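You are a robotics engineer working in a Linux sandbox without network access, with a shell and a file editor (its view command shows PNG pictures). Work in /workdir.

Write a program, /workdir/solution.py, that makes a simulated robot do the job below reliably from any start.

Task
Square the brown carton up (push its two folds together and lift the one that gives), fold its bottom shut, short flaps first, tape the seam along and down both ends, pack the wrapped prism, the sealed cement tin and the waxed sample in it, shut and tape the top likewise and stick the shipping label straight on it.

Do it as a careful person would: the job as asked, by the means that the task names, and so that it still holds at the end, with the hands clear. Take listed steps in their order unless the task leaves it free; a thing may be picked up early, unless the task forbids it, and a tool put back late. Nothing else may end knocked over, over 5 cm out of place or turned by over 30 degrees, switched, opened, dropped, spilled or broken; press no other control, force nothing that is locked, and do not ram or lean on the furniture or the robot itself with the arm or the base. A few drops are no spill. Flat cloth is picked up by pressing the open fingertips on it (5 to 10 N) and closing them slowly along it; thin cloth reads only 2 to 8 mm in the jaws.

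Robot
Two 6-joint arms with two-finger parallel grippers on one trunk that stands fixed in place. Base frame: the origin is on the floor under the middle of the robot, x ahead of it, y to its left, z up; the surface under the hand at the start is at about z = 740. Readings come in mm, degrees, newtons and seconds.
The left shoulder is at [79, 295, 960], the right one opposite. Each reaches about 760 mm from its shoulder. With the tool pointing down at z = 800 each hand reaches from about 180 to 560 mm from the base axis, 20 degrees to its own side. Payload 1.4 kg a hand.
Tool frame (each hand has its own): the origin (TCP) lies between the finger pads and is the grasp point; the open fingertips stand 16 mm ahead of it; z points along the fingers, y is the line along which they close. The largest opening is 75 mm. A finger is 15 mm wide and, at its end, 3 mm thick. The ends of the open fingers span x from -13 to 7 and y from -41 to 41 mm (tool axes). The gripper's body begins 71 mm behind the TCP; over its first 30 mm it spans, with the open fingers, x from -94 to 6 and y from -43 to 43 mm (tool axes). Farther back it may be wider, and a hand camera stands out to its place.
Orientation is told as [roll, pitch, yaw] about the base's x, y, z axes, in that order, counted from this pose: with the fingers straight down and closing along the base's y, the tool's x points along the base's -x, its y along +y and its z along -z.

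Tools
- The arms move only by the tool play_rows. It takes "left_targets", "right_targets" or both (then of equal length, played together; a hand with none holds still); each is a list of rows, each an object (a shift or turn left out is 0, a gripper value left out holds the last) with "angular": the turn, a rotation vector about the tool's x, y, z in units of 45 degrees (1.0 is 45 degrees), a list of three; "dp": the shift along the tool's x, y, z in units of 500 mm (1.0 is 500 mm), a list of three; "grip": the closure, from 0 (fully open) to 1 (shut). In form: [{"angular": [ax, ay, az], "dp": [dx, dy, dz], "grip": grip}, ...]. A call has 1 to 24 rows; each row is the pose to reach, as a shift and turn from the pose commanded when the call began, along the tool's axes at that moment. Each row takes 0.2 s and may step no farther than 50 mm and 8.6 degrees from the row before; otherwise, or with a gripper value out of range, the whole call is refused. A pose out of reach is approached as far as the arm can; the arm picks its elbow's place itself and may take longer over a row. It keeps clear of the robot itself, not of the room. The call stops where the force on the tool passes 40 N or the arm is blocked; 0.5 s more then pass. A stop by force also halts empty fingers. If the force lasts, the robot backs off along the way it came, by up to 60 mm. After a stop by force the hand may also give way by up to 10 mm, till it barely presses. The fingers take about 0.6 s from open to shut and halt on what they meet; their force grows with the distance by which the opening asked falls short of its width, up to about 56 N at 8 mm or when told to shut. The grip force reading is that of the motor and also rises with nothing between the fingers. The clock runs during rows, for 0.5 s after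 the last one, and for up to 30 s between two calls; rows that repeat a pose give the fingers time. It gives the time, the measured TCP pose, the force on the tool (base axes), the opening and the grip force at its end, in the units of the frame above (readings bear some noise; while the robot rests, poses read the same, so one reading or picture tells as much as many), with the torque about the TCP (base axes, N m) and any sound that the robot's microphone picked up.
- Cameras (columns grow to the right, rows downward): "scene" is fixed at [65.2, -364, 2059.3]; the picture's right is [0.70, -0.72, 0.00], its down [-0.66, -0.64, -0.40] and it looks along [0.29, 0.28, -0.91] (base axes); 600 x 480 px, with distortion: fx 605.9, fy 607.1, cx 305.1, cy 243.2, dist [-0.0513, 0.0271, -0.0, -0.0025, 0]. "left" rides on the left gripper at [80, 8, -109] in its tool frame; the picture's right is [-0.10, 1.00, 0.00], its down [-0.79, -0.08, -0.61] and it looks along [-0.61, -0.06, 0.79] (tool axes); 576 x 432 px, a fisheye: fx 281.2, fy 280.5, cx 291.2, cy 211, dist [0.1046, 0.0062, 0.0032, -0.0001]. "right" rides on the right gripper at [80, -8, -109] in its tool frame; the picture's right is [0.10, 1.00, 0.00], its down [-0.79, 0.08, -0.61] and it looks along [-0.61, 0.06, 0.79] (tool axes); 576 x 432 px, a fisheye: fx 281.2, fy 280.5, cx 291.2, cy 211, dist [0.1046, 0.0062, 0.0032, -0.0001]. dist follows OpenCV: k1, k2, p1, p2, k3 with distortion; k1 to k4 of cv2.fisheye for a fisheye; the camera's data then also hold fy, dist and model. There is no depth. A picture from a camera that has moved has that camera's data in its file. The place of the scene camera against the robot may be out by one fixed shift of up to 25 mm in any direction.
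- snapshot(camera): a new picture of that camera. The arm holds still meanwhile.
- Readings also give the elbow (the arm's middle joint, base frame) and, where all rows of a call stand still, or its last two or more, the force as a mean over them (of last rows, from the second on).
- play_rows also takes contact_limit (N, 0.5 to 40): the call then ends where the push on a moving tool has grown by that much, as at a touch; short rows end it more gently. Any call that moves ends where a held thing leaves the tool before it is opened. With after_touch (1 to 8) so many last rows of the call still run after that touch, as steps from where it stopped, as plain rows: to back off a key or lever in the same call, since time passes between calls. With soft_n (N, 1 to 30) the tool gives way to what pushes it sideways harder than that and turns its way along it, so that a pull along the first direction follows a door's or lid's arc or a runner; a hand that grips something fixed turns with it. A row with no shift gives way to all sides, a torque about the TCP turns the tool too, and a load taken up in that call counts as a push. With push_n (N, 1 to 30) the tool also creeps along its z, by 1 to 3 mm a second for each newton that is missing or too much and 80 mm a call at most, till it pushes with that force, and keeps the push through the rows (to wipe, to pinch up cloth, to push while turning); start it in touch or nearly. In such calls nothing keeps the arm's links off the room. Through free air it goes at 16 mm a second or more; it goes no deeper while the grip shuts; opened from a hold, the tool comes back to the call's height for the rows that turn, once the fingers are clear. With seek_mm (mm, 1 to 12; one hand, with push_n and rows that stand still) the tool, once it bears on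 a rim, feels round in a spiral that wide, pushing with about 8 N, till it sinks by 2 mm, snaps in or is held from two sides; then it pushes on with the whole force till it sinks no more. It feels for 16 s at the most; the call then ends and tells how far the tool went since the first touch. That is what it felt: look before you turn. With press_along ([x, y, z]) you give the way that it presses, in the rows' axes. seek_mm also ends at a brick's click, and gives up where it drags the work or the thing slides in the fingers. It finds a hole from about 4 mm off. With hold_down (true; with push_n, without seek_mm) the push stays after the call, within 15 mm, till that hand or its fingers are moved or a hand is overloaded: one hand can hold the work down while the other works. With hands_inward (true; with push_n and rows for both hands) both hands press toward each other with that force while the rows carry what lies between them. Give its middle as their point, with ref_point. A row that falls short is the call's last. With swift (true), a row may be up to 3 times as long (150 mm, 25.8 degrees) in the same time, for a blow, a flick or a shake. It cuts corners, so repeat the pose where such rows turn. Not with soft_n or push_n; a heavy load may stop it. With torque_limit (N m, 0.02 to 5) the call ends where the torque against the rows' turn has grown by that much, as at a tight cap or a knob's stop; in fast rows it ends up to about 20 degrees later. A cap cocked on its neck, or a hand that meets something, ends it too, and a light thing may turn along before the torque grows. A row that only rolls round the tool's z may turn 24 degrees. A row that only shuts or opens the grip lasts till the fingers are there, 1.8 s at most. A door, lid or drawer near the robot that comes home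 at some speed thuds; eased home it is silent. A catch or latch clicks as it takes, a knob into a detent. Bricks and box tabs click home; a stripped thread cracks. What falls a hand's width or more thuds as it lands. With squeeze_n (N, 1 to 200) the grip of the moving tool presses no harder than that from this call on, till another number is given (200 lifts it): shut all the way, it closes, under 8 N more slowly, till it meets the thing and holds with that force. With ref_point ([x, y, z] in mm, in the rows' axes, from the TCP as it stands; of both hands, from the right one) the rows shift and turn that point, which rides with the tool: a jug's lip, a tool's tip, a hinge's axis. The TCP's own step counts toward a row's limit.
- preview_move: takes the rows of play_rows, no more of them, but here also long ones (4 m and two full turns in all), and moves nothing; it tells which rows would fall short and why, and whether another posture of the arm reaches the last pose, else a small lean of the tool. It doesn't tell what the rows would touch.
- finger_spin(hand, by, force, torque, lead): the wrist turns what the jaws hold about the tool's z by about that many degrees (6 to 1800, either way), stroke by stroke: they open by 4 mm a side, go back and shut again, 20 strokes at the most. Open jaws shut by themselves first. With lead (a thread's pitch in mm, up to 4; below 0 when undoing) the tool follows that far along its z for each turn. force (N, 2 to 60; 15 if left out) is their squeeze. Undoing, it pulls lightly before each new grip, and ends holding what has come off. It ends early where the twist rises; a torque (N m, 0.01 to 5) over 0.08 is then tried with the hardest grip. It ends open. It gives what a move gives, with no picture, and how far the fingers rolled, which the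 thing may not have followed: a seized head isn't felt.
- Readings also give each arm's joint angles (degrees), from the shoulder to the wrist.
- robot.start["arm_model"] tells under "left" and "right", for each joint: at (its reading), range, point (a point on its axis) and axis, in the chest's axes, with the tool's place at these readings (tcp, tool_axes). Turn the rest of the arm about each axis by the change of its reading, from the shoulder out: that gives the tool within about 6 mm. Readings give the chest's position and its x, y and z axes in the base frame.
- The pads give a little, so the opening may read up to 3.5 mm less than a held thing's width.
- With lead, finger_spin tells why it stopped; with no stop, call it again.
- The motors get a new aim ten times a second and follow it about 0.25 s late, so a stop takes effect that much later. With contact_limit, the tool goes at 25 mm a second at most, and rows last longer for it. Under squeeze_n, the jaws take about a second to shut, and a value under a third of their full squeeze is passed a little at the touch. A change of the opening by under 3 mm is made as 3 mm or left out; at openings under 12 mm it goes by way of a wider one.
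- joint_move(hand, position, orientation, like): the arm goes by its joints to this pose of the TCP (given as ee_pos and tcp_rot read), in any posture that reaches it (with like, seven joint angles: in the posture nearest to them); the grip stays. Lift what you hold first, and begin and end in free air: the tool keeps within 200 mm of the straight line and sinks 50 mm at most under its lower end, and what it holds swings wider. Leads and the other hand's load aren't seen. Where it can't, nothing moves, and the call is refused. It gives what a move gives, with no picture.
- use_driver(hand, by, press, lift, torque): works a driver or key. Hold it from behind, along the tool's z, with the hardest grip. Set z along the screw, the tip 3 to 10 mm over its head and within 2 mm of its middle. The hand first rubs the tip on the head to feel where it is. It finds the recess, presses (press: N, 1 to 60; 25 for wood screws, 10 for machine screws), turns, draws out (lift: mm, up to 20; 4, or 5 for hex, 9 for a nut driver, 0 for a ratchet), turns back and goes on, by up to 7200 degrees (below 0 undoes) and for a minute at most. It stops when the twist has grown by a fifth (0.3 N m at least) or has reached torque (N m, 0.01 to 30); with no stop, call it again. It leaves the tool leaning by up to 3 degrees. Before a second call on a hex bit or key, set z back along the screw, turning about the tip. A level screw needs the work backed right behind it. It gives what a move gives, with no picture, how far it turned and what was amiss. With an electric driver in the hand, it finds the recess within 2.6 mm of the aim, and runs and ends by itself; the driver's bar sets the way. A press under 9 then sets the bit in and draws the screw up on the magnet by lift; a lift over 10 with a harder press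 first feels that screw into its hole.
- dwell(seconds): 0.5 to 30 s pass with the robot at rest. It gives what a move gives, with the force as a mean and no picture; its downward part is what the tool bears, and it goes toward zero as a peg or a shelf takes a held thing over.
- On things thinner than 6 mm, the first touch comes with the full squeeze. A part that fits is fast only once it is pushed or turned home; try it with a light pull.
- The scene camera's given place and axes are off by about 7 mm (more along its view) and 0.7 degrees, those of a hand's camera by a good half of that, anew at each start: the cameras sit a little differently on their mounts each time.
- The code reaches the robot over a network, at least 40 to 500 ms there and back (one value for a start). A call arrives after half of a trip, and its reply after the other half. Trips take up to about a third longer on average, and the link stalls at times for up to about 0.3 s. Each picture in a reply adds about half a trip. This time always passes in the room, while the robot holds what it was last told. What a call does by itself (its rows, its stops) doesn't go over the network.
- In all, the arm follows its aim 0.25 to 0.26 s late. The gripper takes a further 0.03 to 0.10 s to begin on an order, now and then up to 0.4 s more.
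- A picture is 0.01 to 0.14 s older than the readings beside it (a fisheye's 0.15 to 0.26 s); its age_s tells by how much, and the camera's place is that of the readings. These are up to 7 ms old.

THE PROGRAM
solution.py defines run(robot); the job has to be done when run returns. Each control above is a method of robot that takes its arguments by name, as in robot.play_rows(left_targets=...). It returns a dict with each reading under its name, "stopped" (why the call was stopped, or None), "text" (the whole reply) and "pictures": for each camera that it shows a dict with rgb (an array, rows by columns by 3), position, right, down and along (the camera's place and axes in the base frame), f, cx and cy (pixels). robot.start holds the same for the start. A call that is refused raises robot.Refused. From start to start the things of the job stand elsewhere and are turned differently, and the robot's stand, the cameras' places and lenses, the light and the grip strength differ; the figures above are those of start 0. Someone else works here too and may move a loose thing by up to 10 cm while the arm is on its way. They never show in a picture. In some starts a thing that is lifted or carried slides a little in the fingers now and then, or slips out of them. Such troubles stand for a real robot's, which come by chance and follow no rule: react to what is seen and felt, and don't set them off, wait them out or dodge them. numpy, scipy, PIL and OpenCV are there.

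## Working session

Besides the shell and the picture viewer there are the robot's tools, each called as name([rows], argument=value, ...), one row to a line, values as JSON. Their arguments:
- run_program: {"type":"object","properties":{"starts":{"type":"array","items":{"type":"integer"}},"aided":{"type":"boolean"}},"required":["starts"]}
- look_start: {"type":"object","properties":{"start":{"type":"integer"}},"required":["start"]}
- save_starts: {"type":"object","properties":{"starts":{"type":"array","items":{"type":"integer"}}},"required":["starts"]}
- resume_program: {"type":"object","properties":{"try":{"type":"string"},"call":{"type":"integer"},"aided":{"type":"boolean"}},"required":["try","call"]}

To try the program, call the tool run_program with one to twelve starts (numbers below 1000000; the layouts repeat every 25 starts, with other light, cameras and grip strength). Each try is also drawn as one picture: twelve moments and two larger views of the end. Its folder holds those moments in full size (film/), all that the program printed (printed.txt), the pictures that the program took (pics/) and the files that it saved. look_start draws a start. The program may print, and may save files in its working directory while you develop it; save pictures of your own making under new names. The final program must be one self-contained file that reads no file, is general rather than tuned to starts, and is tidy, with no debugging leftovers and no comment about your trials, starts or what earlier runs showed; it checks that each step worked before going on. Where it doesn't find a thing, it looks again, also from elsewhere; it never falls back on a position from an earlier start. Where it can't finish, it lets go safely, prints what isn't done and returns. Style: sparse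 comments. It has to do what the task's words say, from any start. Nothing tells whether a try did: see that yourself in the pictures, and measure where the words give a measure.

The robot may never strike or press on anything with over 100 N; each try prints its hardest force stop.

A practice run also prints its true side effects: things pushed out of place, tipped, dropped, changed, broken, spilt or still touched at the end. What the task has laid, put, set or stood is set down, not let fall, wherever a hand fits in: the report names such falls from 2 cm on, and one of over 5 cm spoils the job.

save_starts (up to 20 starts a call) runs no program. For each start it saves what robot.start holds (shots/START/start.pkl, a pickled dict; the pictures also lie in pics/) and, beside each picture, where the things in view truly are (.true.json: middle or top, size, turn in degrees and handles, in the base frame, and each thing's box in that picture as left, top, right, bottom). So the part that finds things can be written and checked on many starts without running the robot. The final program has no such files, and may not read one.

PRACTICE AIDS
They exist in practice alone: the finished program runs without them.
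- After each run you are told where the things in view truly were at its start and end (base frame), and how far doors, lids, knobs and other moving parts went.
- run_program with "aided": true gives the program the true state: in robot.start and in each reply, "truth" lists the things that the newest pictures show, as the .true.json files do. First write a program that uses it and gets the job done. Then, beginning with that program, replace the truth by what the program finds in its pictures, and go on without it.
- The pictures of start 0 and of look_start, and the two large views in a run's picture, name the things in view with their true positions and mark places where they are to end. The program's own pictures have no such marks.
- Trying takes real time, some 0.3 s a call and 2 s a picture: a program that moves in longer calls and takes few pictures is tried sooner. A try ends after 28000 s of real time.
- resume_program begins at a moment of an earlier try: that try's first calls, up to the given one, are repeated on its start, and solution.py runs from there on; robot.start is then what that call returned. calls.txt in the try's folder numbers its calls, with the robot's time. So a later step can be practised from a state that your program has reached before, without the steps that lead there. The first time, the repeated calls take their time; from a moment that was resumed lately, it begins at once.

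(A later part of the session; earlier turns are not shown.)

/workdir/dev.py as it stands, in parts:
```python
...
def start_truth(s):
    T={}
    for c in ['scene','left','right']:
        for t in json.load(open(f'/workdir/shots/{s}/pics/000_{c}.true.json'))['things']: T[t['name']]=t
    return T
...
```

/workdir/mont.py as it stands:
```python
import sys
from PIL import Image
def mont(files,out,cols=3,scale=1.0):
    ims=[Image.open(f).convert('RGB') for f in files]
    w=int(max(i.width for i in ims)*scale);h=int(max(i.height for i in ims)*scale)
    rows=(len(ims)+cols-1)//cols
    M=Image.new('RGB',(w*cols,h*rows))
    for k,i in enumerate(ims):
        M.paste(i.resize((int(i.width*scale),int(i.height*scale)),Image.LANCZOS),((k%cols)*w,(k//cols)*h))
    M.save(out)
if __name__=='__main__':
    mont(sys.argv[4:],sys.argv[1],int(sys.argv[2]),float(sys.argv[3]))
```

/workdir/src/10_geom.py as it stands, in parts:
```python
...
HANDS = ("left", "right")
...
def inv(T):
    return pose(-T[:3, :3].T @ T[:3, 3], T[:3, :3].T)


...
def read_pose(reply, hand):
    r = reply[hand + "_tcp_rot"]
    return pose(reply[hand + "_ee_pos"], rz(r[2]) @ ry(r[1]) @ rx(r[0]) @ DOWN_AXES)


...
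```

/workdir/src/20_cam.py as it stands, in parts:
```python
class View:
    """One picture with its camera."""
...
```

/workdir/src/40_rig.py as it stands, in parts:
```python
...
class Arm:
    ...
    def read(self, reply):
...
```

```bash
cd /workdir; cat src/40_rig.py; cat exp/lib0.py; cat mk.sh show.sh
```

```text
class Trouble(Exception):
    pass


# Per joint: how far friction holds it behind its command, its play (degrees), its stiffness (N m / rad).
FRICTION = vec(0.33, 1.3, 1.0, 1.25, 1.1, 0.9)
PLAY = vec(0.17, 0.06, 0.03, 0.05, 0.08, 0.08)
STIFFNESS = vec(80, 80, 80, 10, 10, 10)
TRUNK = [Box(pose(), (-200, -400, 0), (125, 400, 900), "trunk"), Drum((-20, 0), 60, 1700, "mast")]
TABLE_TOP = Box(pose(), (0, -2000, 0), (2000, 2000, TABLE), "table")


def between(A, B, mm=30.0, deg=5.0):
    d, a = gap(A, B)
    n = max(1, math.ceil(max(d / mm, a / deg)))
    return [blend(A, B, (k + 1) / n) for k in range(n)]


def through(poses, mm=30.0, deg=5.0):
    return [T for A, B in zip(poses, poses[1:]) for T in between(A, B, mm, deg)]


class Arm:
    """State of one arm. Poses are true ones; `error` (joint offsets, base, camera mount) maps readings to them."""

    def __init__(self, hand, reply):
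        self.hand = hand
        self.set_error(np.zeros(18))
        self.lean = np.zeros(6)
        self.read(reply)
        self.command = self.q.copy()
        self.aim = self.q.copy()
        self.sure = False
        self.load = None
        self.weight = None

    def set_error(self, error):
        self.error = error
        base = arm_base(self.hand)
        self.base = pose(base + error[6:9], rotvec(error[9:12])) @ pose(-base)
        self.unbase = inv(self.base)
        self.mount = pose(error[12:15], rotvec(error[15:18]))

    def read(self, reply):
        h = self.hand
        self.told = read_pose(reply, h)
        self.q = read_joints(reply, h)
        finer = ik(h, self.told)[0]
        if np.abs(finer - self.q).max() < 0.4:
            self.q = finer
        self.force = np.array(reply.get(h + "_mean force", reply[h + "_force"]), float)
        self.moment = np.array(reply[h + "_moment"], float)
        self.opening = reply[h + "_opening"]

    def at(self, q):
        return self.base @ fk(self.hand, q + self.error[:6])

    def solve(self, T):
        q, spare = ik(self.hand, self.unbase @ T)
        q = q - self.error[:6]
        return q, min(spare if q[2] < 20 else 99, (q - JOINT_LOW).min(), (JOINT_HIGH - q).min())

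    @property
    def now(self):
        return self.at(self.q - PLAY * self.lean)

    @property
    def goal(self):
        return self.at(self.aim)

    def balls(self, q=None, opening=None, load=True):
        q = self.q if q is None else q
        tool = hand_balls(self.hand, round(self.opening if opening is None else opening))
        if load and self.load is not None:
            tool = np.vstack([tool, self.load])
        return np.vstack([moved(self.at(q), tool), moved(self.base, arm_balls(self.hand, q + self.error[:6]))])

    def bulk(self, q=None, opening=None):
        """A coarse cover, as an obstacle for the other arm."""
        q = self.q if q is None else q
        half = (self.opening if opening is None else opening) / 2
        fingers = np.array([(x, s * (half + y), z, r) for s in (-1, 1) for x, y, z, r in
                            ((-4, 0, 4, 13), (-10, 4, -20, 19), (-12, 12, -50, 27), (-50, 8, -55, 27))])
        rest = self.balls(q, opening)
        return Balls(np.vstack([moved(self.at(q), fingers), rest[rest[:, 3] > 0]]), self.hand + " arm")


class Rig:
    def __init__(self, robot):
        self.robot = robot
        self.arm = {h: Arm(h, robot.start) for h in HANDS}
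        self.scene_error = pose()
        self.rng = np.random.default_rng(0)

    def call(self, name, **args):
        reply = getattr(self.robot, name)(**args)
        dev_reply(self, name, reply)  # dev
        if "left_ee_pos" in reply:
            for arm in self.arm.values():
                arm.read(reply)
        return reply

    def other(self, hand):
        return self.arm["left" if hand == "right" else "right"]

    def look(self, camera):
        view = View(self.call("snapshot", camera=camera)["pictures"][camera])
        view.camera = camera
        view.joints = {h: a.q - PLAY * a.lean for h, a in self.arm.items()}
        view.openings = {h: a.opening for h, a in self.arm.items()}
        if camera in HANDS:
            view.mount = inv(self.arm[camera].told) @ view.told
        self.aim_view(view)
        dev_view(self, view)  # dev
        return view

    def aim_view(self, view):
        if view.camera in HANDS:
            arm = self.arm[view.camera]
            view.T = arm.at(view.joints[view.camera]) @ view.mount @ arm.mount
        else:
            view.T = view.told @ self.scene_error

    def resync(self, hand):
        """Makes the commanded pose known again; needs free air."""
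        arm = self.arm[hand]
        if arm.sure:
            return
        q = np.clip(arm.q, JOINT_LOW + 1, JOINT_HIGH - 1)
        T = fk(hand, q)
        try:
            self.call("joint_move", hand=hand, position=T[:3, 3].tolist(),
                      orientation=told_angles(T[:3, :3]).tolist(), like=np.insert(q, 2, 0).tolist())
        except self.robot.Refused as why:
            log("resync refused", why)  # dev
            return
        arm.command, arm.aim, arm.lean, arm.sure = q, arm.q.copy(), np.zeros(6), True

    def commands(self, arm, joints, pushes, lean):
        """Commands that lead the joints by their friction and by the give under load."""
        out, last = [], arm.aim
        for q, push in zip(joints, pushes):
            lean = np.clip(lean + (q - last) / 0.15, -1, 1)
            last = q
            wrench = np.zeros(6)
            wrench[:len(push)] = push
            if arm.weight is not None:
                lift = UP * arm.weight[0]
                wrench += np.r_[lift, np.cross(fk(arm.hand, q)[:3, :3] @ arm.weight[1] / 1000, lift)]
            give = np.degrees(jacobian(arm.hand, q).T @ wrench / STIFFNESS) if wrench.any() else 0.0
            out.append((np.clip(q + lean * FRICTION + give, JOINT_LOW + 0.5, JOINT_HIGH - 0.5), q, lean))
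        return out

    def run(self, paths, grip=None, push=None, rest=1, **options):
        """Plays poses (or joint angles) for one or both hands. Returns why it stopped, or None."""
        count = max(len(p) for p in paths.values()) + rest

        def padded(items):
            return list(items) + [items[-1]] * (count - len(items))

        plans, grips = {}, {}
        for h, path in paths.items():
            arm = self.arm[h]
            joints = [p if np.ndim(p) == 1 else arm.solve(p)[0] for p in path]
            dev_reach(arm, path)  # dev
            force = (push or {}).get(h, np.zeros(3))
            plans[h] = self.commands(arm, padded(joints), padded(force if isinstance(force, list) else [force]), arm.lean)
            value = (grip or {}).get(h)
            grips[h] = padded(value if isinstance(value, list) else [value])
        steps, last = [], {h: self.arm[h].command for h in paths}
        for k in range(count):
            gaps = [gap(fk(h, last[h]), fk(h, plans[h][k][0])) for h in paths]
            n = max(1, math.ceil(max(max(d / 46, a / 7.9) for d, a in gaps)))
            for i in range(1, n + 1):
                steps.append({h: (last[h] + (plans[h][k][0] - last[h]) * i / n, *plans[h][k][1:], grips[h][k])
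                              for h in paths})
            last = {h: plans[h][k][0] for h in paths}
        size = math.ceil(len(steps) / math.ceil(len(steps) / 24))
        for first in range(0, len(steps), size):
            stopped = self.play(steps[first:first + size], options)
            if stopped:
                return stopped
        return None

    def play(self, steps, options):
        args = {}
        for h in steps[0]:
            origin, rows = inv(fk(h, self.arm[h].command)), []
            for step in steps:
                D = origin @ fk(h, step[h][0])
                rows.append({"dp": (D[:3, 3] / 500).tolist(), "angular": (rotlog(D[:3, :3]) / 45).tolist()})
                if step[h][3] is not None:
                    rows[-1]["grip"] = float(step[h][3])
            args[h + "_targets"] = rows
        reply = self.call("play_rows", **args, **options)
        for h in steps[0]:
            arm = self.arm[h]
            if reply["stopped"]:
                track = [arm.command] + [step[h][0] for step in steps]
                track = [a + (b - a) * t for a, b in zip(track, track[1:]) for t in np.linspace(0, 1, 9)]
                arm.command = min(track, key=lambda q: norm(fk(h, q)[:3, 3] - arm.told[:3, 3]))
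                arm.aim, arm.lean, arm.sure = arm.q.copy(), np.zeros(6), False
            else:
                arm.command, arm.aim, arm.lean = steps[-1][h][:3]
        dev_moved(self, list(steps[0]), reply)  # dev
        return reply["stopped"]

    def go(self, hand, *poses, mm=30.0, deg=5.0, grip=None, push=None, **options):
        path = through([self.arm[hand].goal, *poses], mm, deg)
        return self.run({hand: path}, {hand: grip}, None if push is None else {hand: push}, **options)

    def go_both(self, left, right, mm=30.0, deg=5.0, **options):
        ends = {"left": left, "right": right}
        n = max(len(between(self.arm[h].goal, ends[h], mm, deg)) for h in HANDS)
        return self.run({h: [blend(self.arm[h].goal, ends[h], (k + 1) / n) for k in range(n)] for h in HANDS}, **options)

    def grip(self, hand, opening, squeeze=None, push=None):
        options = {} if squeeze is None else {"squeeze_n": squeeze}
        return self.run({hand: [self.arm[hand].aim]}, {hand: 1 - opening / 75}, push and {hand: vec(*push)}, 2, **options)

    def plan(self, hand, end, things, margin=20.0, opening=None):
        """A way for the joints from the present aim to `end` that keeps clear of the things."""
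        arm = self.arm[hand]
        things = list(things) + TRUNK + [TABLE_TOP, self.other(hand).bulk()]
        ends = [arm.aim, end]

        def rooms(q):
            balls = arm.balls(q, opening)
            return np.array([room(balls, [t]) for t in things])

        tips = [arm.at(q) for q in ends]
        slack = [np.minimum(rooms(q) - 1.5, margin) for q in ends]

        def free(q):
            T = arm.at(q)
            need = np.full(len(things), margin)
            for tip, near in zip(tips, slack):
                need = np.minimum(need, near + 0.25 * norm(T[:3, 3] - tip[:3, 3]))
            return self.unfolded(hand, q) and (rooms(q) >= need).all()

        def clear(a, b):
            n = math.ceil(reach_of(b - a) / 14)
            order = sorted(range(1, n + 1), key=lambda k: -(k & -k))
            return all(free(a + (b - a) * k / n) for k in order)

        if clear(*ends):
            return ends
        trees = [[(ends[0], None)], [(ends[1], None)]]
        low = np.maximum(np.minimum(*ends) - vec(30, 45, 40, 45, 35, 35), JOINT_LOW + 3)
        high = np.minimum(np.maximum(*ends) + vec(25, 15, 35, 35, 35, 35), JOINT_HIGH - 3)

        def grow(tree, target, limit):
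            node = min(tree, key=lambda n: reach_of(n[0] - target))
            for _ in range(limit):
                far = reach_of(target - node[0])
                q = target if far < 60 else node[0] + (target - node[0]) * 60 / far
                if not clear(node[0], q):
                    break
                node = (q, node)
                tree.append(node)
                if far < 60:
                    return node, True
            return node, False

        for turn in range(900):
            side = turn % 2
            target = self.rng.uniform(low, high)
            if turn < 8:
                T = tips[side]
                target, spare = arm.solve(shifted(T, [UP * 90, -T[:3, 2] * 90, UP * 160, UP * 70 - T[:3, 2] * 110][turn // 2]))
                if spare < 1:
                    continue
            a, _ = grow(trees[side], target, 4)
            b, met = grow(trees[1 - side], a[0], 40)
            if met:
                break
        else:
            return None
        halves = []
        for node in ((a, b) if side == 0 else (b, a)):
            halves.append([])
            while node is not None:
                halves[-1].append(node[0])
                node = node[1]
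        way = halves[0][::-1] + halves[1][1:]
        for _ in range(40):
            i, j = sorted(self.rng.integers(0, len(way), 2))
            if j > i + 1 and clear(way[i], way[j]):
                way[i + 1:j] = []
        return way

    @staticmethod
    def unfolded(hand, q):
        """Whether the hand and its camera stay clear of their own arm."""
        shoulder, elbow, pitch, _, T = arm_chain(hand, q)
        links = np.array([a + (b - a) * t for a, b in ((shoulder - UP * 60, elbow), (elbow, pitch)) for t in (0, 0.2, 0.4, 0.6, 0.8)])
        ends = apply(T, [CAMERA_AT[hand], TIP])
        return np.linalg.norm(links[:, None] - ends, axis=-1).min() > 105

    def travel(self, hand, target, things, margin=20.0, opening=None, speed=1.0, rest=1):
        arm = self.arm[hand]
        end = target if np.ndim(target) == 1 else arm.solve(target)[0]
        widest = max(arm.opening, opening or 0)
        way = self.plan(hand, end, things, margin, widest) or self.plan(hand, end, things, margin / 3, widest)
        if way is None:
            raise Trouble(f"no free way for the {hand} hand")
        path = []
        for a, b in zip(way, way[1:]):
            d, turn = np.sum([gap(fk(hand, a + (b - a) * t), fk(hand, a + (b - a) * (t + 0.25))) for t in (0, 0.25, 0.5, 0.75)], 0)
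            n = max(1, math.ceil(max(d / 40, turn / 7, np.abs(b - a).max() / 8) / speed))
            path += [a + (b - a) * (k + 1) / n for k in range(n)] + [b]
        grip = None if opening is None else {hand: 1 - opening / 75}
        return self.run({hand: path[:-1]}, grip, rest=rest)


def reach_of(dq):
    """Roughly how far (mm) a change of the joints moves the hand."""
    return norm(dq * vec(9, 9, 7, 4.5, 3.3, 2.2))
import pickle, json
LOG=open('log.txt','w')
np.set_printoptions(precision=1,suppress=True,linewidth=200)
def log(*a):
    print(*a,file=LOG); LOG.flush()

def between(A,B,mm=30,deg=6):
    d,a=gap(A,B); n=max(1,int(math.ceil(max(d/mm,a/deg))))
    return [blend(A,B,(k+1)/n) for k in range(n)]

class Rig0:
    def __init__(s,robot):
        s.r=robot; s.last=robot.start; s.n=0; s.truth={}
        s.cmd={h:read_pose(robot.start,h) for h in HANDS}
        s.rec=[]
        s.take(robot.start)
    def take(s,r):
        if 'left_ee_pos' in r:
            s.last=r; s.meas={h:read_pose(r,h) for h in HANDS}; s.q={h:read_joints(r,h) for h in HANDS}
        s.now={t['name']:t for t in r.get('truth',[]) or []}
        s.truth.update(s.now)
    def state(s,hs):
        r=s.last
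        return ' | '.join(f"{h[0]} p{np.array(r[h+'_ee_pos'])} e{s.meas[h][:3,3]-s.cmd[h][:3,3]} F{np.array(r[h+'_force'])} o{r[h+'_opening']} g{r[h+'_finger_force']}" for h in hs)
    def call(s,name,**kw):
        r=getattr(s.r,name)(**kw); s.n+=1; s.take(r); return r
    def jm(s,h,T):
        q,sp=ik(h,T)
        if sp<0: log('jm spare',h,sp,q)
        r=s.call('joint_move',hand=h,position=[float(x) for x in T[:3,3]],orientation=[float(x) for x in told_angles(T[:3,:3])],like=[float(x) for x in np.insert(q,2,0)])
        s.cmd[h]=T.copy(); log(s.n,'jm',s.state([h]),r['stopped'] or '')
        s.rec.append((s.n,h,ik(h,T)[0],s.q[h]))
        return r
    def play(s,left=None,right=None,grip=None,**kw):
        P={h:list(p) for h,p in (('left',left),('right',right)) if p is not None}
        n=max(len(p) for p in P.values())
        for h in P:
            P[h]+= [P[h][-1]]*(n-len(P[h]))
            sp=[ik(h,T)[1] for T in P[h]]
            if min(sp)<0: log('!! spare',h,min(sp),ik(h,P[h][int(np.argmin(sp))])[0])
        for a in range(0,n,24):
            args={}
            for h in P:
                rows=[]
                for T in P[h][a:a+24]:
                    D=inv(s.cmd[h])@T
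                    row={'dp':[float(x) for x in D[:3,3]/500],'angular':[float(x) for x in rotlog(D[:3,:3])/45]}
                    if grip and h in grip: row['grip']=float(grip[h])
                    rows.append(row)
                args[h+'_targets']=rows
            r=s.call('play_rows',**args,**kw)
            for h in P:
                seg=P[h][a:a+24]
                if r['stopped']:
                    pts=[s.cmd[h]]+seg; best=None
                    for A,B in zip(pts,pts[1:]):
                        for t in np.linspace(0,1,21):
                            X=blend(A,B,t); d,an=gap(X,s.meas[h]); c=d+0.3*an
                            if best is None or c<best[0]: best=(c,X)
                    s.cmd[h]=best[1]
                else: s.cmd[h]=seg[-1].copy()
                s.rec.append((s.n,h,ik(h,s.cmd[h])[0],s.q[h]))
            extra=[l for l in r['text'].split('\n') if not l.startswith(('stops so','left_','right_','clock','chest','left joints','right joints'))]
            log(s.n,f"t{r['clock']}",s.state(P),extra or '')
            if r['stopped']: break
        return r
    def line(s,h,*Ts,mm=30,deg=6):
        out=[];A=s.cmd[h]
        for B in Ts: out+=between(A,B,mm,deg);A=B
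        return out
    def go(s,h,*Ts,mm=30,deg=6,grip=None,**kw):
        return s.play(**{h:s.line(h,*Ts,mm=mm,deg=deg)},grip=None if grip is None else {h:grip},**kw)
    def fine(s,h,T,n=2,tol=1.5):
        for i in range(n):
            if gap(s.meas[h],T)[0]<tol: break
            dq=ik(h,T)[0]-s.q[h]
            s.go(h,fk(h,ik(h,s.cmd[h])[0]+dq))
    def grip(s,h,g,**kw):
        return s.play(**{h:[s.cmd[h]]*4},grip={h:g},**kw)
    def snap(s,c):
        r=s.call('snapshot',camera=c); log(s.n,'snap',c)
        return r['pictures'][c]
    def angles(s):
        return ' '.join(f"{k[13:].replace(' flap','').replace('bottom','B').replace('top','T').replace(' ','')}={t['now']:.0f}" for k,t in sorted(s.now.items()) if 'now' in t)+' '+str({k:v for k,v in s.now.get('brown carton',{}).items() if k in('centre','yaw','tilt')})
def look_pose(h,cam,target,up=(0,0,1)):
    """tool pose with the camera at cam, looking at target"""
    a=unit(np.array(target,float)-cam); best=None
    At=unit([-0.61,0.06*SIDE[h],0.79]); Ct=vec(80,-8*SIDE[h],-109)
    for ang in range(0,360,10):
        x0=unit(np.cross(a,[0.01,1,0.02]))
        R=rotvec(a*ang)@axes(a,x=x0)@axes(At,x=[1,0,0]).T
        T=place(cam,R,Ct); sp=ik(h,T)[1]
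        low=min(apply(T,[[0,0,16],[-94,43,-71],[-94,-43,-71],[100,0,-109]])[:,2])
        sc=min(sp,25)+min(0,low-830)*0.5-0.01*abs(ik(h,T)[0][5])
        if best is None or sc>best[0]: best=(sc,T)
    return best[1]
def flat(t):
    return pose([t['centre'][0],t['centre'][1],740],rz(t['yaw']))
def truth_things(tr):
    out=[]
    for n,t in tr.items():
        if n in('sealed cement tin','waxed sample'): out.append(Drum(t['centre'],t['size'][0]/2,780,n))
        elif n in('wrapped prism','label feeder','red tape gun','carton leaflet','shipping label'):
            s=t['size']; out.append(Box(flat(t),[-s[0]/2,-s[1]/2,0],[s[0]/2,s[1]/2,t['foot_top_z'][1]-740],n))
    return out
def check(h,T,op,things):
    q,sp=ik(h,T); B=np.vstack([moved(T,hand_balls(h,op)),arm_balls(h,q)])
    return round(sp),{t.name[:9]:round(room(B,[t])) for t in things if room(B,[t])<30}
#!/bin/bash
# mk.sh files... -> solution.py
cat "$@" > /workdir/solution.py && python3 -m py_compile /workdir/solution.py
#!/bin/bash
# show.sh [cols] [scale] : montage of the latest run's pictures + log
R=$(ls -d /workdir/runs/* | sort -V | tail -1); echo $R
cut -c1-${W:-230} $R/log.txt | tail -${N:-60}
F=$(ls $R/pics/*.png | grep -v /000_ | grep "${G:-png}" | tail -${K:-12})
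[ -n "$F" ] && python3 /workdir/mont.py /workdir/v/a.png ${1:-4} ${2:-0.7} $F
```

```bash
cd /workdir; cat exp/pnp.py exp/ba2.py exp/ba.py exp/fing.py exp/e3.py dev.py; ls runs; ls runs/*/ | head -40
```

```text
exec(open('/workdir/dev.py').read()); exec(open('/workdir/src/30_space.py').read())
def field(v):
    a=v.rgb.astype(np.float32)+8
    return cv2.GaussianBlur(np.log(a[...,0]/a[...,2]),(0,0),0.7)
# (a,b,normal,ztop,zbot)
def outline(cam):
    E=[]
    for sg in(-1,1):
        E+=[((-100,sg*126.5),(30,sg*126.5),(0,sg),3.5,0),((50,sg*126.5),(100,sg*126.5),(0,sg),13,0),((120,sg*126.5),(250,sg*126.5),(0,sg),13,8),
            ((-107,sg*58),(-107,sg*118),(-1,0),6,0),((257,sg*58),(257,sg*118),(1,0),13,6)]
    E+=[((-110,-44),(-110,44),(-1,0),7,0),((260,-44),(260,44),(1,0),13,5)]
    P=[];N=[]
    for a,b,n,zt,zb in E:
        a,b,n=vec(*a,0),vec(*b,0),vec(*n,0)
        for t in np.linspace(0,1,int(norm(b-a)/6)):
            p=a+(b-a)*t; p[2]=zb if (cam-p)@n>0 else zt
            P.append(p);N.append(n)
    return np.array(P),np.array(N)
def hits(v,F,P,N,R):
    p=v.project(P); t=v.project(P+np.cross(N,UP))-p; t/=np.linalg.norm(t,axis=1)[:,None]+1e-9
    n=np.column_stack([-t[:,1],t[:,0]]); n*=np.sign(((v.project(P+N)-p)*n).sum(1))[:,None]
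    s=np.arange(-R-3,R+3.01,0.5); px=p[:,None]+n[:,None]*s[None,:,None]
    val=v.sample(px,F); lum=v.sample(px).max(-1); ok=v.inside(px,2)
    sc=(val[:,:-12]-val[:,12:])*ok[:,:-12]*ok[:,12:]*(val[:,:-12]>0.4)*(val[:,12:]<0.05)*(lum[:,12:]>70)
    gr=(val[:,5:-7]-val[:,7:-5])*(sc>0.5)
    k=gr.argmax(1); good=gr.max(1)>0.08
    return good,p+n*s[k+6][:,None],n
def pnp(v,C):
    F=field(v); T0=v.T.copy(); x=np.zeros(6)
    for R in (30,20,10,5,3,3):
        P,N=outline(apply(inv(C),v.T[:3,3])); P=apply(C,P); N=N@C[:3,:3].T
        good,m,n=hits(v,F,P,N,R)
        mk=lambda x: T0@pose(x[:3],rotvec(x[3:]))
        f=lambda x: np.r_[((v.project(P[good],mk(x))-m[good])*n[good]).sum(1),x[:3]/(30 if R<10 else 3),x[3:]/10]
        r=least_squares(f,x,loss='cauchy',f_scale=max(0.7,R/5)); x=r.x; v.T=mk(x)
    J=r.jac; cov=np.linalg.inv(J.T@J)
    return good.sum(),np.median(abs(r.fun)),np.sqrt(np.diag(cov)),m[good],v.project(P)
if __name__=='__main__':
  import sys
  for run in sys.argv[1:]:
    D=pickle.load(open(f'runs/{run}/data.pkl','rb')); tr=D['truth']
    a,b=np.array(tr['brown carton']['centre']),np.array(tr['brown carton back wall']['pivot'])
    C=pose([a[0],a[1],740],rz(atan2d(b[1]-a[1],b[0]-a[0])))
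    ims=[];out=[]
    for d in D['data']:
        v=View(d['pic']); n,res,sd,m,pp=pnp(v,C)
        Tt=v.T@inv(v.told)@d['T']
        out.append(dict(h=d['h'],q=d['q2'],dq=d['cmd']-d['q0'],T=d['T'],Tt=Tt,n=n,res=res,sd=sd,mount=inv(d['T'])@v.told,cam=v.T))
        im=v.rgb.copy()
        for p in pp: cv2.circle(im,(int(p[0]+.5),int(p[1]+.5)),1,(0,255,0),-1)
        ims.append(im)
    pickle.dump(out,open(f'runs/{run}/pnp.pkl','wb'))
    tile([cv2.resize(i,None,fx=.75,fy=.75) for i in ims[::8]],3,'v/a.png')
src=open('/workdir/exp/ba.py').read(); exec(src[:src.index('for h in HANDS:\n    obs')])
np.set_printoptions(precision=2)
def fk2(h,q,L):
    s=SIDE[h]; Y=rz(s*q[0])
    sh=arm_base(h)+Y@vec(20,0,0); el=sh+Y@ry(q[1])@vec(0,L[4],264+L[0]); pi=el+Y@ry(q[1]+q[2]-90)@vec(245+L[1],0,60)
    P=Y@ry(q[1]+q[2]+q[3]-90); wr=pi+P@vec(74+L[2],0,L[3]); R=P@rz(-s*(q[4]-90))@rx(s*q[5])@LEVEL_AXES
    return pose(wr+R@TCP_FROM_WRIST,R)
G=['off','tool','grav','dir','gain','base','link','play','sin','cos']
PR=dict(off=4,tool=vec(4,4,4,1,1,1),grav=1,dir=.5,gain=3,base=vec(20,20,20,2,2,2),link=10,play=1,sin=2,cos=2)
for h in HANDS:
    obs=[]
    for d,o in zip(D['data'],O):
        if d['h']!=h: continue
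        v=View(d['pic']); v.T=o['cam']
        P0,N0=outline(apply(inv(C),v.T[:3,3])); P=apply(C,P0); N=N0@C[:3,:3].T
        good,m,n=hits(v,field(v),P,N,4)
        obs.append((v,P[good],N[good],0,m[good],n[good],ik(h,d['T'])[0],o['mount'],grav(h,d['q2']),np.tanh(o['dq']/1),o))
    def model(X,ob):
        g=lambda k:X.get(k,np.zeros(6)); q=ob[6]; qc=q-[20,20,90,45,90,0]
        q=q+g('off')+g('grav')*ob[8]+g('dir')*ob[9]+g('gain')*qc/100+g('play')*np.tanh(ob[8]/0.05)+g('sin')*np.sin(np.radians(2*q))+g('cos')*np.cos(np.radians(2*q))
        B=pose(arm_base(h))@pose(g('base')[:3],rotvec(g('base')[3:]))@pose(-arm_base(h))
        return B@fk2(h,q,g('link'))@ob[7]@pose(g('tool')[:3],rotvec(g('tool')[3:]))
    def fit(use):
        un=lambda x:{k:x[6*i:6*i+6]*PR[k] for i,k in enumerate(use)}
        f=lambda x:np.concatenate([((ob[0].project(ob[1],model(un(x),ob))-ob[4])*ob[5]).sum(1) for ob in obs]+[x*3])
        r=least_squares(f,np.zeros(6*len(use)),loss='soft_l1',f_scale=1); return r.fun.std(),un(r.x)
    use=['off','tool']
    for it in range(3):
        res={k:fit(use+[k]) for k in G if k not in use}
        print(h,{k:round(float(r[0]),2) for k,r in res.items()}); k=min(res,key=lambda k:res[k][0]); use.append(k)
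    for kk,x in res[k][1].items(): print('   ',kk,x)
__name__='x'
exec(open('/workdir/exp/pnp.py').read())
import sys
run=sys.argv[1]
D=pickle.load(open(f'runs/{run}/data.pkl','rb')); O=pickle.load(open(f'runs/{run}/pnp.pkl','rb')); tr=D['truth']
a,b=np.array(tr['brown carton']['centre']),np.array(tr['brown carton back wall']['pivot'])
C=pose([a[0],a[1],740],rz(atan2d(b[1]-a[1],b[0]-a[0])))
def grav(h,q):
    sh,el,pi,wr,T=arm_chain(h,q); s=SIDE[h]
    M=[(1.5,(sh+el)/2,1),(1.0,(el+pi)/2,2),(0.45,(pi+wr)/2,3),(0.4,wr,4),(0.7,apply(T,[-44,0,-100]),5)]
    ac=rz(s*q[0])[:,1]; ov=np.cross(unit(wr-pi),ac)
    ax=[(sh,UP),(sh,ac),(el,ac),(pi,ac),(wr,-s*ov),(wr,s*T[:3,2])]
    return np.array([sum(np.cross(p-o,-UP*m*9.81e-3)@A for m,p,l in M if l>=j) for j,(o,A) in enumerate(ax)])
for h in HANDS:
    obs=[]
    for d,o in zip(D['data'],O):
        if d['h']!=h: continue
        v=View(d['pic']); v.T=o['cam']
        P0,N0=outline(apply(inv(C),v.T[:3,3])); P=apply(C,P0); N=N0@C[:3,:3].T
        good,m,n=hits(v,field(v),P,N,4)
        cls=np.where(abs(N0[:,1])>0.5,np.where(P0[:,0]<40,0,1),np.where(abs(P0[:,1])<50,2,3)+2*(N0[:,0]>0))
        obs.append((v,P[good],N[good],cls[good],m[good],n[good],ik(h,d['T'])[0],o['mount'],grav(h,d['q2']),np.tanh(o['dq']/2),o))
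    print(h,'mount sd',np.std([o[7][:3,3] for o in obs],0))
    def model(x,ob,use):
        q=ob[6]+x[:6]*use[0]+x[12:18]*ob[8]*use[1]+x[18:24]*ob[9]*use[2]+x[24:30]*np.tanh(ob[8]/0.03)*use[3]
        B=pose(arm_base(h))@pose(x[36:39]*use[4],rotvec(x[39:42]*use[4]))@pose(-arm_base(h))
        return B@fk(h,q)@pose(x[6:9],rotvec(x[9:12]))@ob[7]
    for use in([1,0,0,0,0],[1,1,0,0,0],[1,0,1,0,0],[1,1,1,1,1]):
        def f(x):
            for ob in obs: ob[0].f=vec(281.2,280.5)*(1+x[42]/100+vec(0,x[45])/300); ob[0].c=vec(291.2,211)+x[43:45]; ob[0].k[0]=0.1046+x[46]/100
            return np.concatenate([((ob[0].project(ob[1]+ob[2]*x[30:36][ob[3]][:,None],model(x,ob,use))-ob[4])*ob[5]).sum(1) for ob in obs]+[x/5,x[30:36]*3,x[24:30]*3,x[36:42]])
        r=least_squares(f,np.zeros(47),loss='soft_l1',f_scale=0.5); x=r.x
        np.set_printoptions(precision=2)
        print(use,'rms',r.fun.std().round(2),'med',np.median(abs(r.fun)).round(2),'off',x[:6],'tool',x[6:12].round(1),'lens',x[42:].round(1),*[x[s] for s,u in zip((slice(12,18),slice(18,24),slice(24,30),slice(36,42)),use[1:]) if u])
    print('outline',x[30:36])
    if h=='left' and len(sys.argv)>2:
        ims=[];rs=[]
        for ob in obs:
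            e=((ob[0].project(ob[1],model(x,ob,use))-ob[4])*ob[5]).sum(1); rs.append(e.std())
            im=ob[0].rgb.copy()
            for p in ob[0].project(ob[1],model(x,ob,use)): cv2.circle(im,(int(p[0]+.5),int(p[1]+.5)),1,(0,255,0),-1)
            for p in ob[4]: im[int(p[1]+.5),int(p[0]+.5)]=(255,0,0)
            ims.append(im)
        print(np.round(rs,1)); tile([ims[i] for i in np.argsort(rs)[::-1][:3]],3,'v/a.png')
        break
exec(open('/workdir/dev.py').read())
# initial polylines in pixels: outer and inner edge of each finger
INIT={'left':[[(208,188),(180,226),(150,258),(116,295)],[(221,195),(222,240),(223,290)],[(373,182),(402,214),(432,241),(456,266)],[(362,186),(368,235),(377,290)]],
'right':[[(210,180),(178,214),(148,243),(122,273)],[(222,186),(216,240),(210,292)],[(372,190),(398,224),(430,258),(462,295)],[(359,196),(358,245),(357,295)]]}
out={};ims=[]
for h in HANDS:
    V=[]
    for s in range(25):
        d=pickle.load(open(f'shots/{s}/start.pkl','rb')); v=View(d['pictures'][h]); v.M=inv(read_pose(d,h))@v.T; V.append(v)
    M=pose(np.mean([v.M[:3,3] for v in V],0),Rotation.from_matrix([v.M[:3,:3] for v in V]).mean().as_matrix())
    v0=V[0]; v0.T=M; px=[];N=[];kind=[]
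    for k,L in enumerate(INIT[h]):
        L=np.array(L,float)
        for a,b in zip(L,L[1:]):
            for t in ((0,0.5) if k%2==0 else (0,0.33,0.67)):
                px.append(a+(b-a)*t); n=unit([b[1]-a[1],a[0]-b[0]]); N.append(n*np.sign(n[0])*[-1,1,1,-1][k]); kind.append(k)
    px=np.array(px);N=np.array(N);kind=np.array(kind)
    def lift(px):
        v0.T=M; r=v0.rays(px); o=M[:3,3]
        t=np.where(kind%2==0,(7-o[0])/r[:,0],(np.where(kind<2,-37.5,37.5)-o[1])/r[:,1]); return o+r*t[:,None]
    X=np.zeros((25,6))
    for R in (14,8,4,3,3):
        P=lift(px); E=[]
        for i,v in enumerate(V):
            F=np.log(cv2.GaussianBlur(v.rgb.max(2).astype(np.float32),(0,0),0.8)+40)
            mk=lambda x:M@pose(x[:3],rotvec(x[3:]))
            p=v.project(P,mk(X[i])); s=np.arange(-R-1,R+1.01,0.25); val=v.sample(p[:,None]+N[:,None]*s[None,:,None],F)
            g=val[:,8:]-val[:,:-8]; k=g.argmax(1); good=g.max(1)>0.12; m=p+N*s[k+4][:,None]
            f=lambda x:np.r_[((v.project(P,mk(x))-m)*N).sum(1)*good,x[:3]/4*.5,x[3:]/.4*.5]
            r=least_squares(f,X[i],loss='soft_l1'); X[i]=r.x; E.append(np.where(good,r.fun[:-6],np.nan))
        px=v0.project(P,M@pose(X.mean(0)[:3],rotvec(X.mean(0)[3:])))-N*np.nanmedian(E,0)[:,None]; X-=X.mean(0)
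    print(h,'sd',X.std(0),'res',np.nanmedian(np.abs(E)),np.nanpercentile(np.abs(E),95),np.isnan(E).mean())
    P=lift(px)
    for k in range(4): print(np.round(P[kind==k],1).tolist())
    im=V[3].rgb.copy()
    for p in V[3].project(P,M@pose(X[3,:3],rotvec(X[3,3:]))): cv2.circle(im,(int(p[0]+.5),int(p[1]+.5)),1,(0,255,0),-1)
    ims.append(im[140:330,80:500])
tile(ims,2,'v/a.png')
def run(robot):
    g=Rig0(robot); TH=truth_things(g.truth)
    rng=np.random.default_rng(int(abs(robot.start['left_ee_pos'][0])*10))
    g.jm('right',pose([300,-430,1000],DOWN_AXES)); g.jm('left',pose([300,430,1000],DOWN_AXES))
    g.snap('scene'); 
    C=flat(g.truth['brown carton']); data=[]; mid=apply(C,[75,0,10])
    for h in HANDS:
        home=ik(h,pose([300,-430*SIDE[h],1000],DOWN_AXES))[0]
        q=ik(h,g.cmd[h])[0]
        def safe(q):
            T=fk(h,q); B=np.vstack([moved(T,hand_balls(h,75)),arm_balls(h,q)[:-3]])
            return (B[:,2]-B[:,3]).min()>850 and B[:,0].max()<660 and (B[:,0]-B[:,3])[B[:,2]<1000].min(initial=999)>150 and (B[:,1]*SIDE[h]).max()<230
        k=0
        while k<22:
            q2=rng.uniform([-20,-20,35,-50,45,-105],[55,65,140,80,135,105]); 
            if k%3==2: q2=q+rng.normal(0,1,6)*[2,2,2,3,3,3]
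            T=fk(h,q2); cam=apply(T,CAMERA_AT[h]); d=T[:3,:3].T@unit(mid-cam)
            if d@unit([-0.25,0,0.95])<cosd(25) or not 220<norm(mid-cam)<480 or ik(h,T)[1]<4: continue
            if not all(safe(q+(q2-q)*t) for t in np.linspace(0,1,9)): continue
            n=1
            while True:
                P=[fk(h,q+(q2-q)*(i+1)/n) for i in range(n)]
                if all(gap(a,b)[0]<35 and gap(a,b)[1]<7 for a,b in zip([fk(h,q)]+P,P)): break
                n+=1
            r=g.play(**{h:P}); q1=g.q[h].copy(); F1=r[h+'_force']+r[h+'_moment']
            r=g.call('dwell',seconds=1.0)
            pic=g.snap(h)
            data.append(dict(h=h,q0=q,cmd=q2,q1=q1,q2=g.q[h].copy(),T=g.meas[h],F=r[h+'_force']+r[h+'_moment'],pic=pic,stopped=r['stopped']))
            q=q2;k+=1
        g.jm(h,fk(h,home))
    pickle.dump(dict(data=data,truth=g.truth,scene=g.snap('scene')),open('data.pkl','wb'))
import pickle,json,glob,os
exec(open('/workdir/src/10_geom.py').read()); exec(open('/workdir/src/20_cam.py').read())
from PIL import Image
np.set_printoptions(precision=1,suppress=True,linewidth=200)
def load_view(png):
    d=json.load(open(png[:-4]+'.json')); d['rgb']=np.array(Image.open(png).convert('RGB')); return View(d)
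def start_truth(s):
    T={}
    for c in ['scene','left','right']:
        for t in json.load(open(f'/workdir/shots/{s}/pics/000_{c}.true.json'))['things']: T[t['name']]=t
    return T
def tile(ims,cols,out):
    h=max(i.shape[0] for i in ims); w=max(i.shape[1] for i in ims)
    M=np.zeros((h*((len(ims)+cols-1)//cols),w*cols,3),np.uint8)
    for k,i in enumerate(ims): M[(k//cols)*h:(k//cols)*h+i.shape[0],(k%cols)*w:(k%cols)*w+i.shape[1]]=i
    Image.fromarray(M).save(out)
003_start0
004_start0
005_start0
006_start20
007_start19
007_start20
007_start3
008_start19
008_start3
runs/003_start0/:
calls.txt
film.png
printed.txt
solution.py

runs/004_start0/:
calls.txt
film.png
log.txt
printed.txt
solution.py

runs/005_start0/:
calls.txt
film.png
log.txt
printed.txt
solution.py

runs/006_start20/:
calls.txt
film.png
log.txt
printed.txt
solution.py

runs/007_start19/:
calls.txt
film.png
log.txt
printed.txt
solution.py

runs/007_start20/:
calls.txt
data.pkl
film.png
log.txt
pnp.pkl
```

View /workdir/start0/pics/000_scene.png

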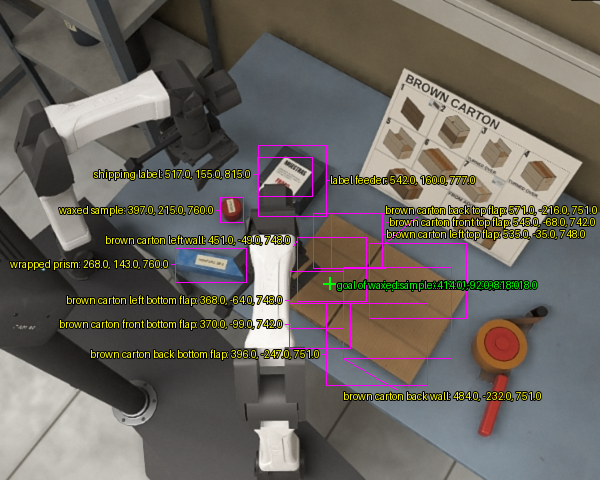

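```bash
cd /workdir; python3 -c "
exec(open('dev.py').read())
for r,s in (('007_start20',20),('008_start19',19),('008_start3',3)):
    D=pickle.load(open(f'runs/{r}/data.pkl','rb')); T=start_truth(s)
    for n in ('brown carton','wrapped prism','red tape gun','waxed sample','sealed cement tin'):
        print(s,n,T.get(n,{}).get('centre'),T.get(n,{}).get('yaw'),D['truth'].get(n,{}).get('centre'),D['truth'].get(n,{}).get('yaw'))
for n,t in D['truth'].items():
    if 'flap' not in n or 'left bottom' in n: print(t)
"; cat runs/007_start20/printed.txt | tail -20
```

```text
20 brown carton [463.0, -23.0, 742.0] -74.0 [463.0, -23.0, 742.0] -74.0
20 wrapped prism [385.0, 274.0, 760.0] -79.0 [385.0, 274.0, 760.0] -79.0
20 red tape gun None None [709.0, -426.0, 769.0] 6.0
20 waxed sample [526.0, 292.0, 760.0] -165.0 [526.0, 292.0, 760.0] -165.0
20 sealed cement tin [476.0, 202.0, 760.0] -155.0 [476.0, 202.0, 760.0] -155.0
19 brown carton [497.0, 6.0, 742.0] -96.0 [497.0, 6.0, 742.0] -96.0
19 wrapped prism [327.0, 183.0, 760.0] -85.0 [327.0, 183.0, 760.0] -85.0
19 red tape gun None None [566.0, -411.0, 769.0] 16.0
19 waxed sample [340.0, 338.0, 760.0] -47.0 [340.0, 338.0, 760.0] -47.0
19 sealed cement tin [416.0, 201.0, 760.0] 142.0 [416.0, 201.0, 760.0] 142.0
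3 brown carton [462.0, -30.0, 742.0] -95.0 [462.0, -30.0, 742.0] -95.0
3 wrapped prism [276.0, 168.0, 760.0] 108.0 [276.0, 168.0, 760.0] 108.0
3 red tape gun None None [538.0, -411.0, 769.0] 20.0
3 waxed sample [329.0, 332.0, 760.0] 135.0 [329.0, 332.0, 760.0] 135.0
3 sealed cement tin [375.0, 173.0, 760.0] 152.0 [375.0, 173.0, 760.0] 152.0
{'name': 'brown carton', 'centre': [462.0, -30.0, 742.0], 'size': [220.0, 101.0, 4.0], 'yaw': -95.0, 'tilt': 0, 'foot_top_z': [740.0, 743.0]}
{'name': 'wrapped prism', 'centre': [276.0, 168.0, 760.0], 'size': [160.0, 40.0, 40.0], 'yaw': 108.0, 'tilt': 0, 'foot_top_z': [740.0, 780.0]}
{'name': 'brown carton inside', 'top': [418.0, -26.0, 818.0], 'size': [208.0, 138.0], 'yaw': -95.0}
{'name': 'sealed cement tin', 'centre': [375.0, 173.0, 760.0], 'size': [54.0, 54.0, 40.0], 'yaw': 152.0, 'tilt': 0, 'foot_top_z': [740.0, 780.0]}
{'name': 'waxed sample', 'centre': [329.0, 332.0, 760.0], 'size': [50.0, 50.0, 40.0], 'yaw': 135.0, 'tilt': 0, 'foot_top_z': [740.0, 780.0]}
{'name': 'shipping label', 'centre': [459.0, 256.0, 815.0], 'size': [76.0, 114.0, 0.0], 'yaw': -72.0, 'tilt': 0, 'foot_top_z': [814.0, 816.0]}
{'name': 'brown carton left bottom flap', 'centre': [381.0, 13.0, 748.0], 'handles': [[349.0, -8.0, 749.0]], 'moves': 'turns', 'axis': [-0.1, -0.99, 0.03], 'pivot': [419.0, 9.0, 748.0], 'now': 0.0, 'shut_open': [90.0, 0.0]}
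{'name': 'label feeder', 'centre': [484.0, 264.0, 777.0], 'size': [120.0, 118.0, 75.0], 'yaw': -72.0, 'tilt': 0, 'foot_top_z': [740.0, 815.0]}
{'name': 'brown carton left wall', 'centre': [465.0, 5.0, 748.0], 'moves': 'turns', 'axis': [-1.0, 0.1, 0.0], 'pivot': [458.0, -70.0, 749.0], 'now': 2.0, 'shut_open': [90.0, 0.0]}
{'name': 'brown carton back wall', 'centre': [448.0, -180.0, 751.0], 'moves': 'turns', 'axis': [-1.0, 0.1, 0.0], 'pivot': [437.0, -289.0, 749.0], 'now': 178.0, 'shut_open': [90.0, 0.0]}
{'name': 'red tape gun', 'centre': [538.0, -411.0, 769.0], 'size': [307.0, 125.0, 58.0], 'yaw': 20.0, 'tilt': 0, 'foot_top_z': [740.0, 798.0], 'handles': [[457.0, -460.0, 769.0]]}
{'name': 'carton leaflet', 'centre': [773.0, 46.0, 873.0], 'size': [420.0, 193.0, 265.0], 'yaw': -64.0, 'tilt': 0, 'foot_top_z': [740.0, 1005.0]}
{'name': 'brown carton right wall', 'centre': [444.0, -215.0, 744.0], 'moves': 'turns', 'axis': [-1.0, 0.1, 0.0], 'pivot': [451.0, -140.0, 743.0], 'now': 2.0, 'shut_open': [90.0, 0.0]}
```

```bash
cd /workdir; cat > src/50_sight.py <<'EOF'


# Points on the outer and inner edges of the open fingers as the left camera sees them; the right one is its mirror.
FINGER_OUTLINE = [
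    (-1, [(7, -41.2, 10.2), (7, -43.7, -4.7), (7, -47.1, -16.7), (7, -51.2, -26.6), (7, -55.0, -35.6), (7, -58.8, -44.9)]),
    (1, [(1.5, -37.5, 11.8), (-5.3, -37.5, 7.2), (-11, -37.5, 1), (-16, -37.5, -5.4), (-20.7, -37.5, -12.5), (-25.6, -37.5, -19.6)]),
    (1, [(7, 40.7, 7.6), (7, 43.4, -7.4), (7, 47.2, -18.8), (7, 50.9, -27.6), (7, 54.2, -35.6), (7, 57.0, -42.4)]),
    (-1, [(-6.9, 37.5, 23.3), (-14.2, 37.5, 17.3), (-20.7, 37.5, 10), (-26, 37.5, 1.9), (-30.7, 37.5, -6.6), (-35.2, 37.5, -15.3)])]
EOF
cat > exp/fing2.py <<'EOF'
exec(open('/workdir/dev.py').read())
np.set_printoptions(precision=3)
for h in HANDS:
    Ms=[]
    for s in range(25):
        d=pickle.load(open(f'shots/{s}/start.pkl','rb')); v=View(d['pictures'][h]); Ms.append(inv(read_pose(d,h))@v.T)
        if s<3: print(v.f,v.c,v.k)
    print(h,np.mean(Ms,0),np.std(Ms,0))
EOF
python3 exp/fing2.py
```

```text
[281.2 280.5] [291.2 211. ] [ 0.105  0.006  0.003 -0.     0.   ]
[281.2 280.5] [291.2 211. ] [ 0.105  0.006  0.003 -0.     0.   ]
[281.2 280.5] [291.2 211. ] [ 0.105  0.006  0.003 -0.     0.   ]
left [[  -0.097   -0.787   -0.609   79.732]
 [   0.995   -0.077   -0.059    6.085]
 [  -0.      -0.612    0.791 -108.699]
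 [   0.       0.       0.       1.   ]] [[0.001 0.001 0.001 0.528]
 [0.    0.001 0.001 0.148]
 [0.001 0.001 0.001 0.81 ]
 [0.    0.    0.    0.   ]]
[281.2 280.5] [291.2 211. ] [ 0.105  0.006  0.003 -0.     0.   ]
[281.2 280.5] [291.2 211. ] [ 0.105  0.006  0.003 -0.     0.   ]
[281.2 280.5] [291.2 211. ] [ 0.105  0.006  0.003 -0.     0.   ]
right [[   0.098   -0.787   -0.609   80.208]
 [   0.995    0.077    0.06    -7.459]
 [  -0.      -0.612    0.791 -108.13 ]
 [   0.       0.       0.       1.   ]] [[0.001 0.001 0.001 0.386]
 [0.    0.001 0.001 0.181]
 [0.001 0.001 0.001 0.555]
 [0.    0.    0.    0.   ]]
```

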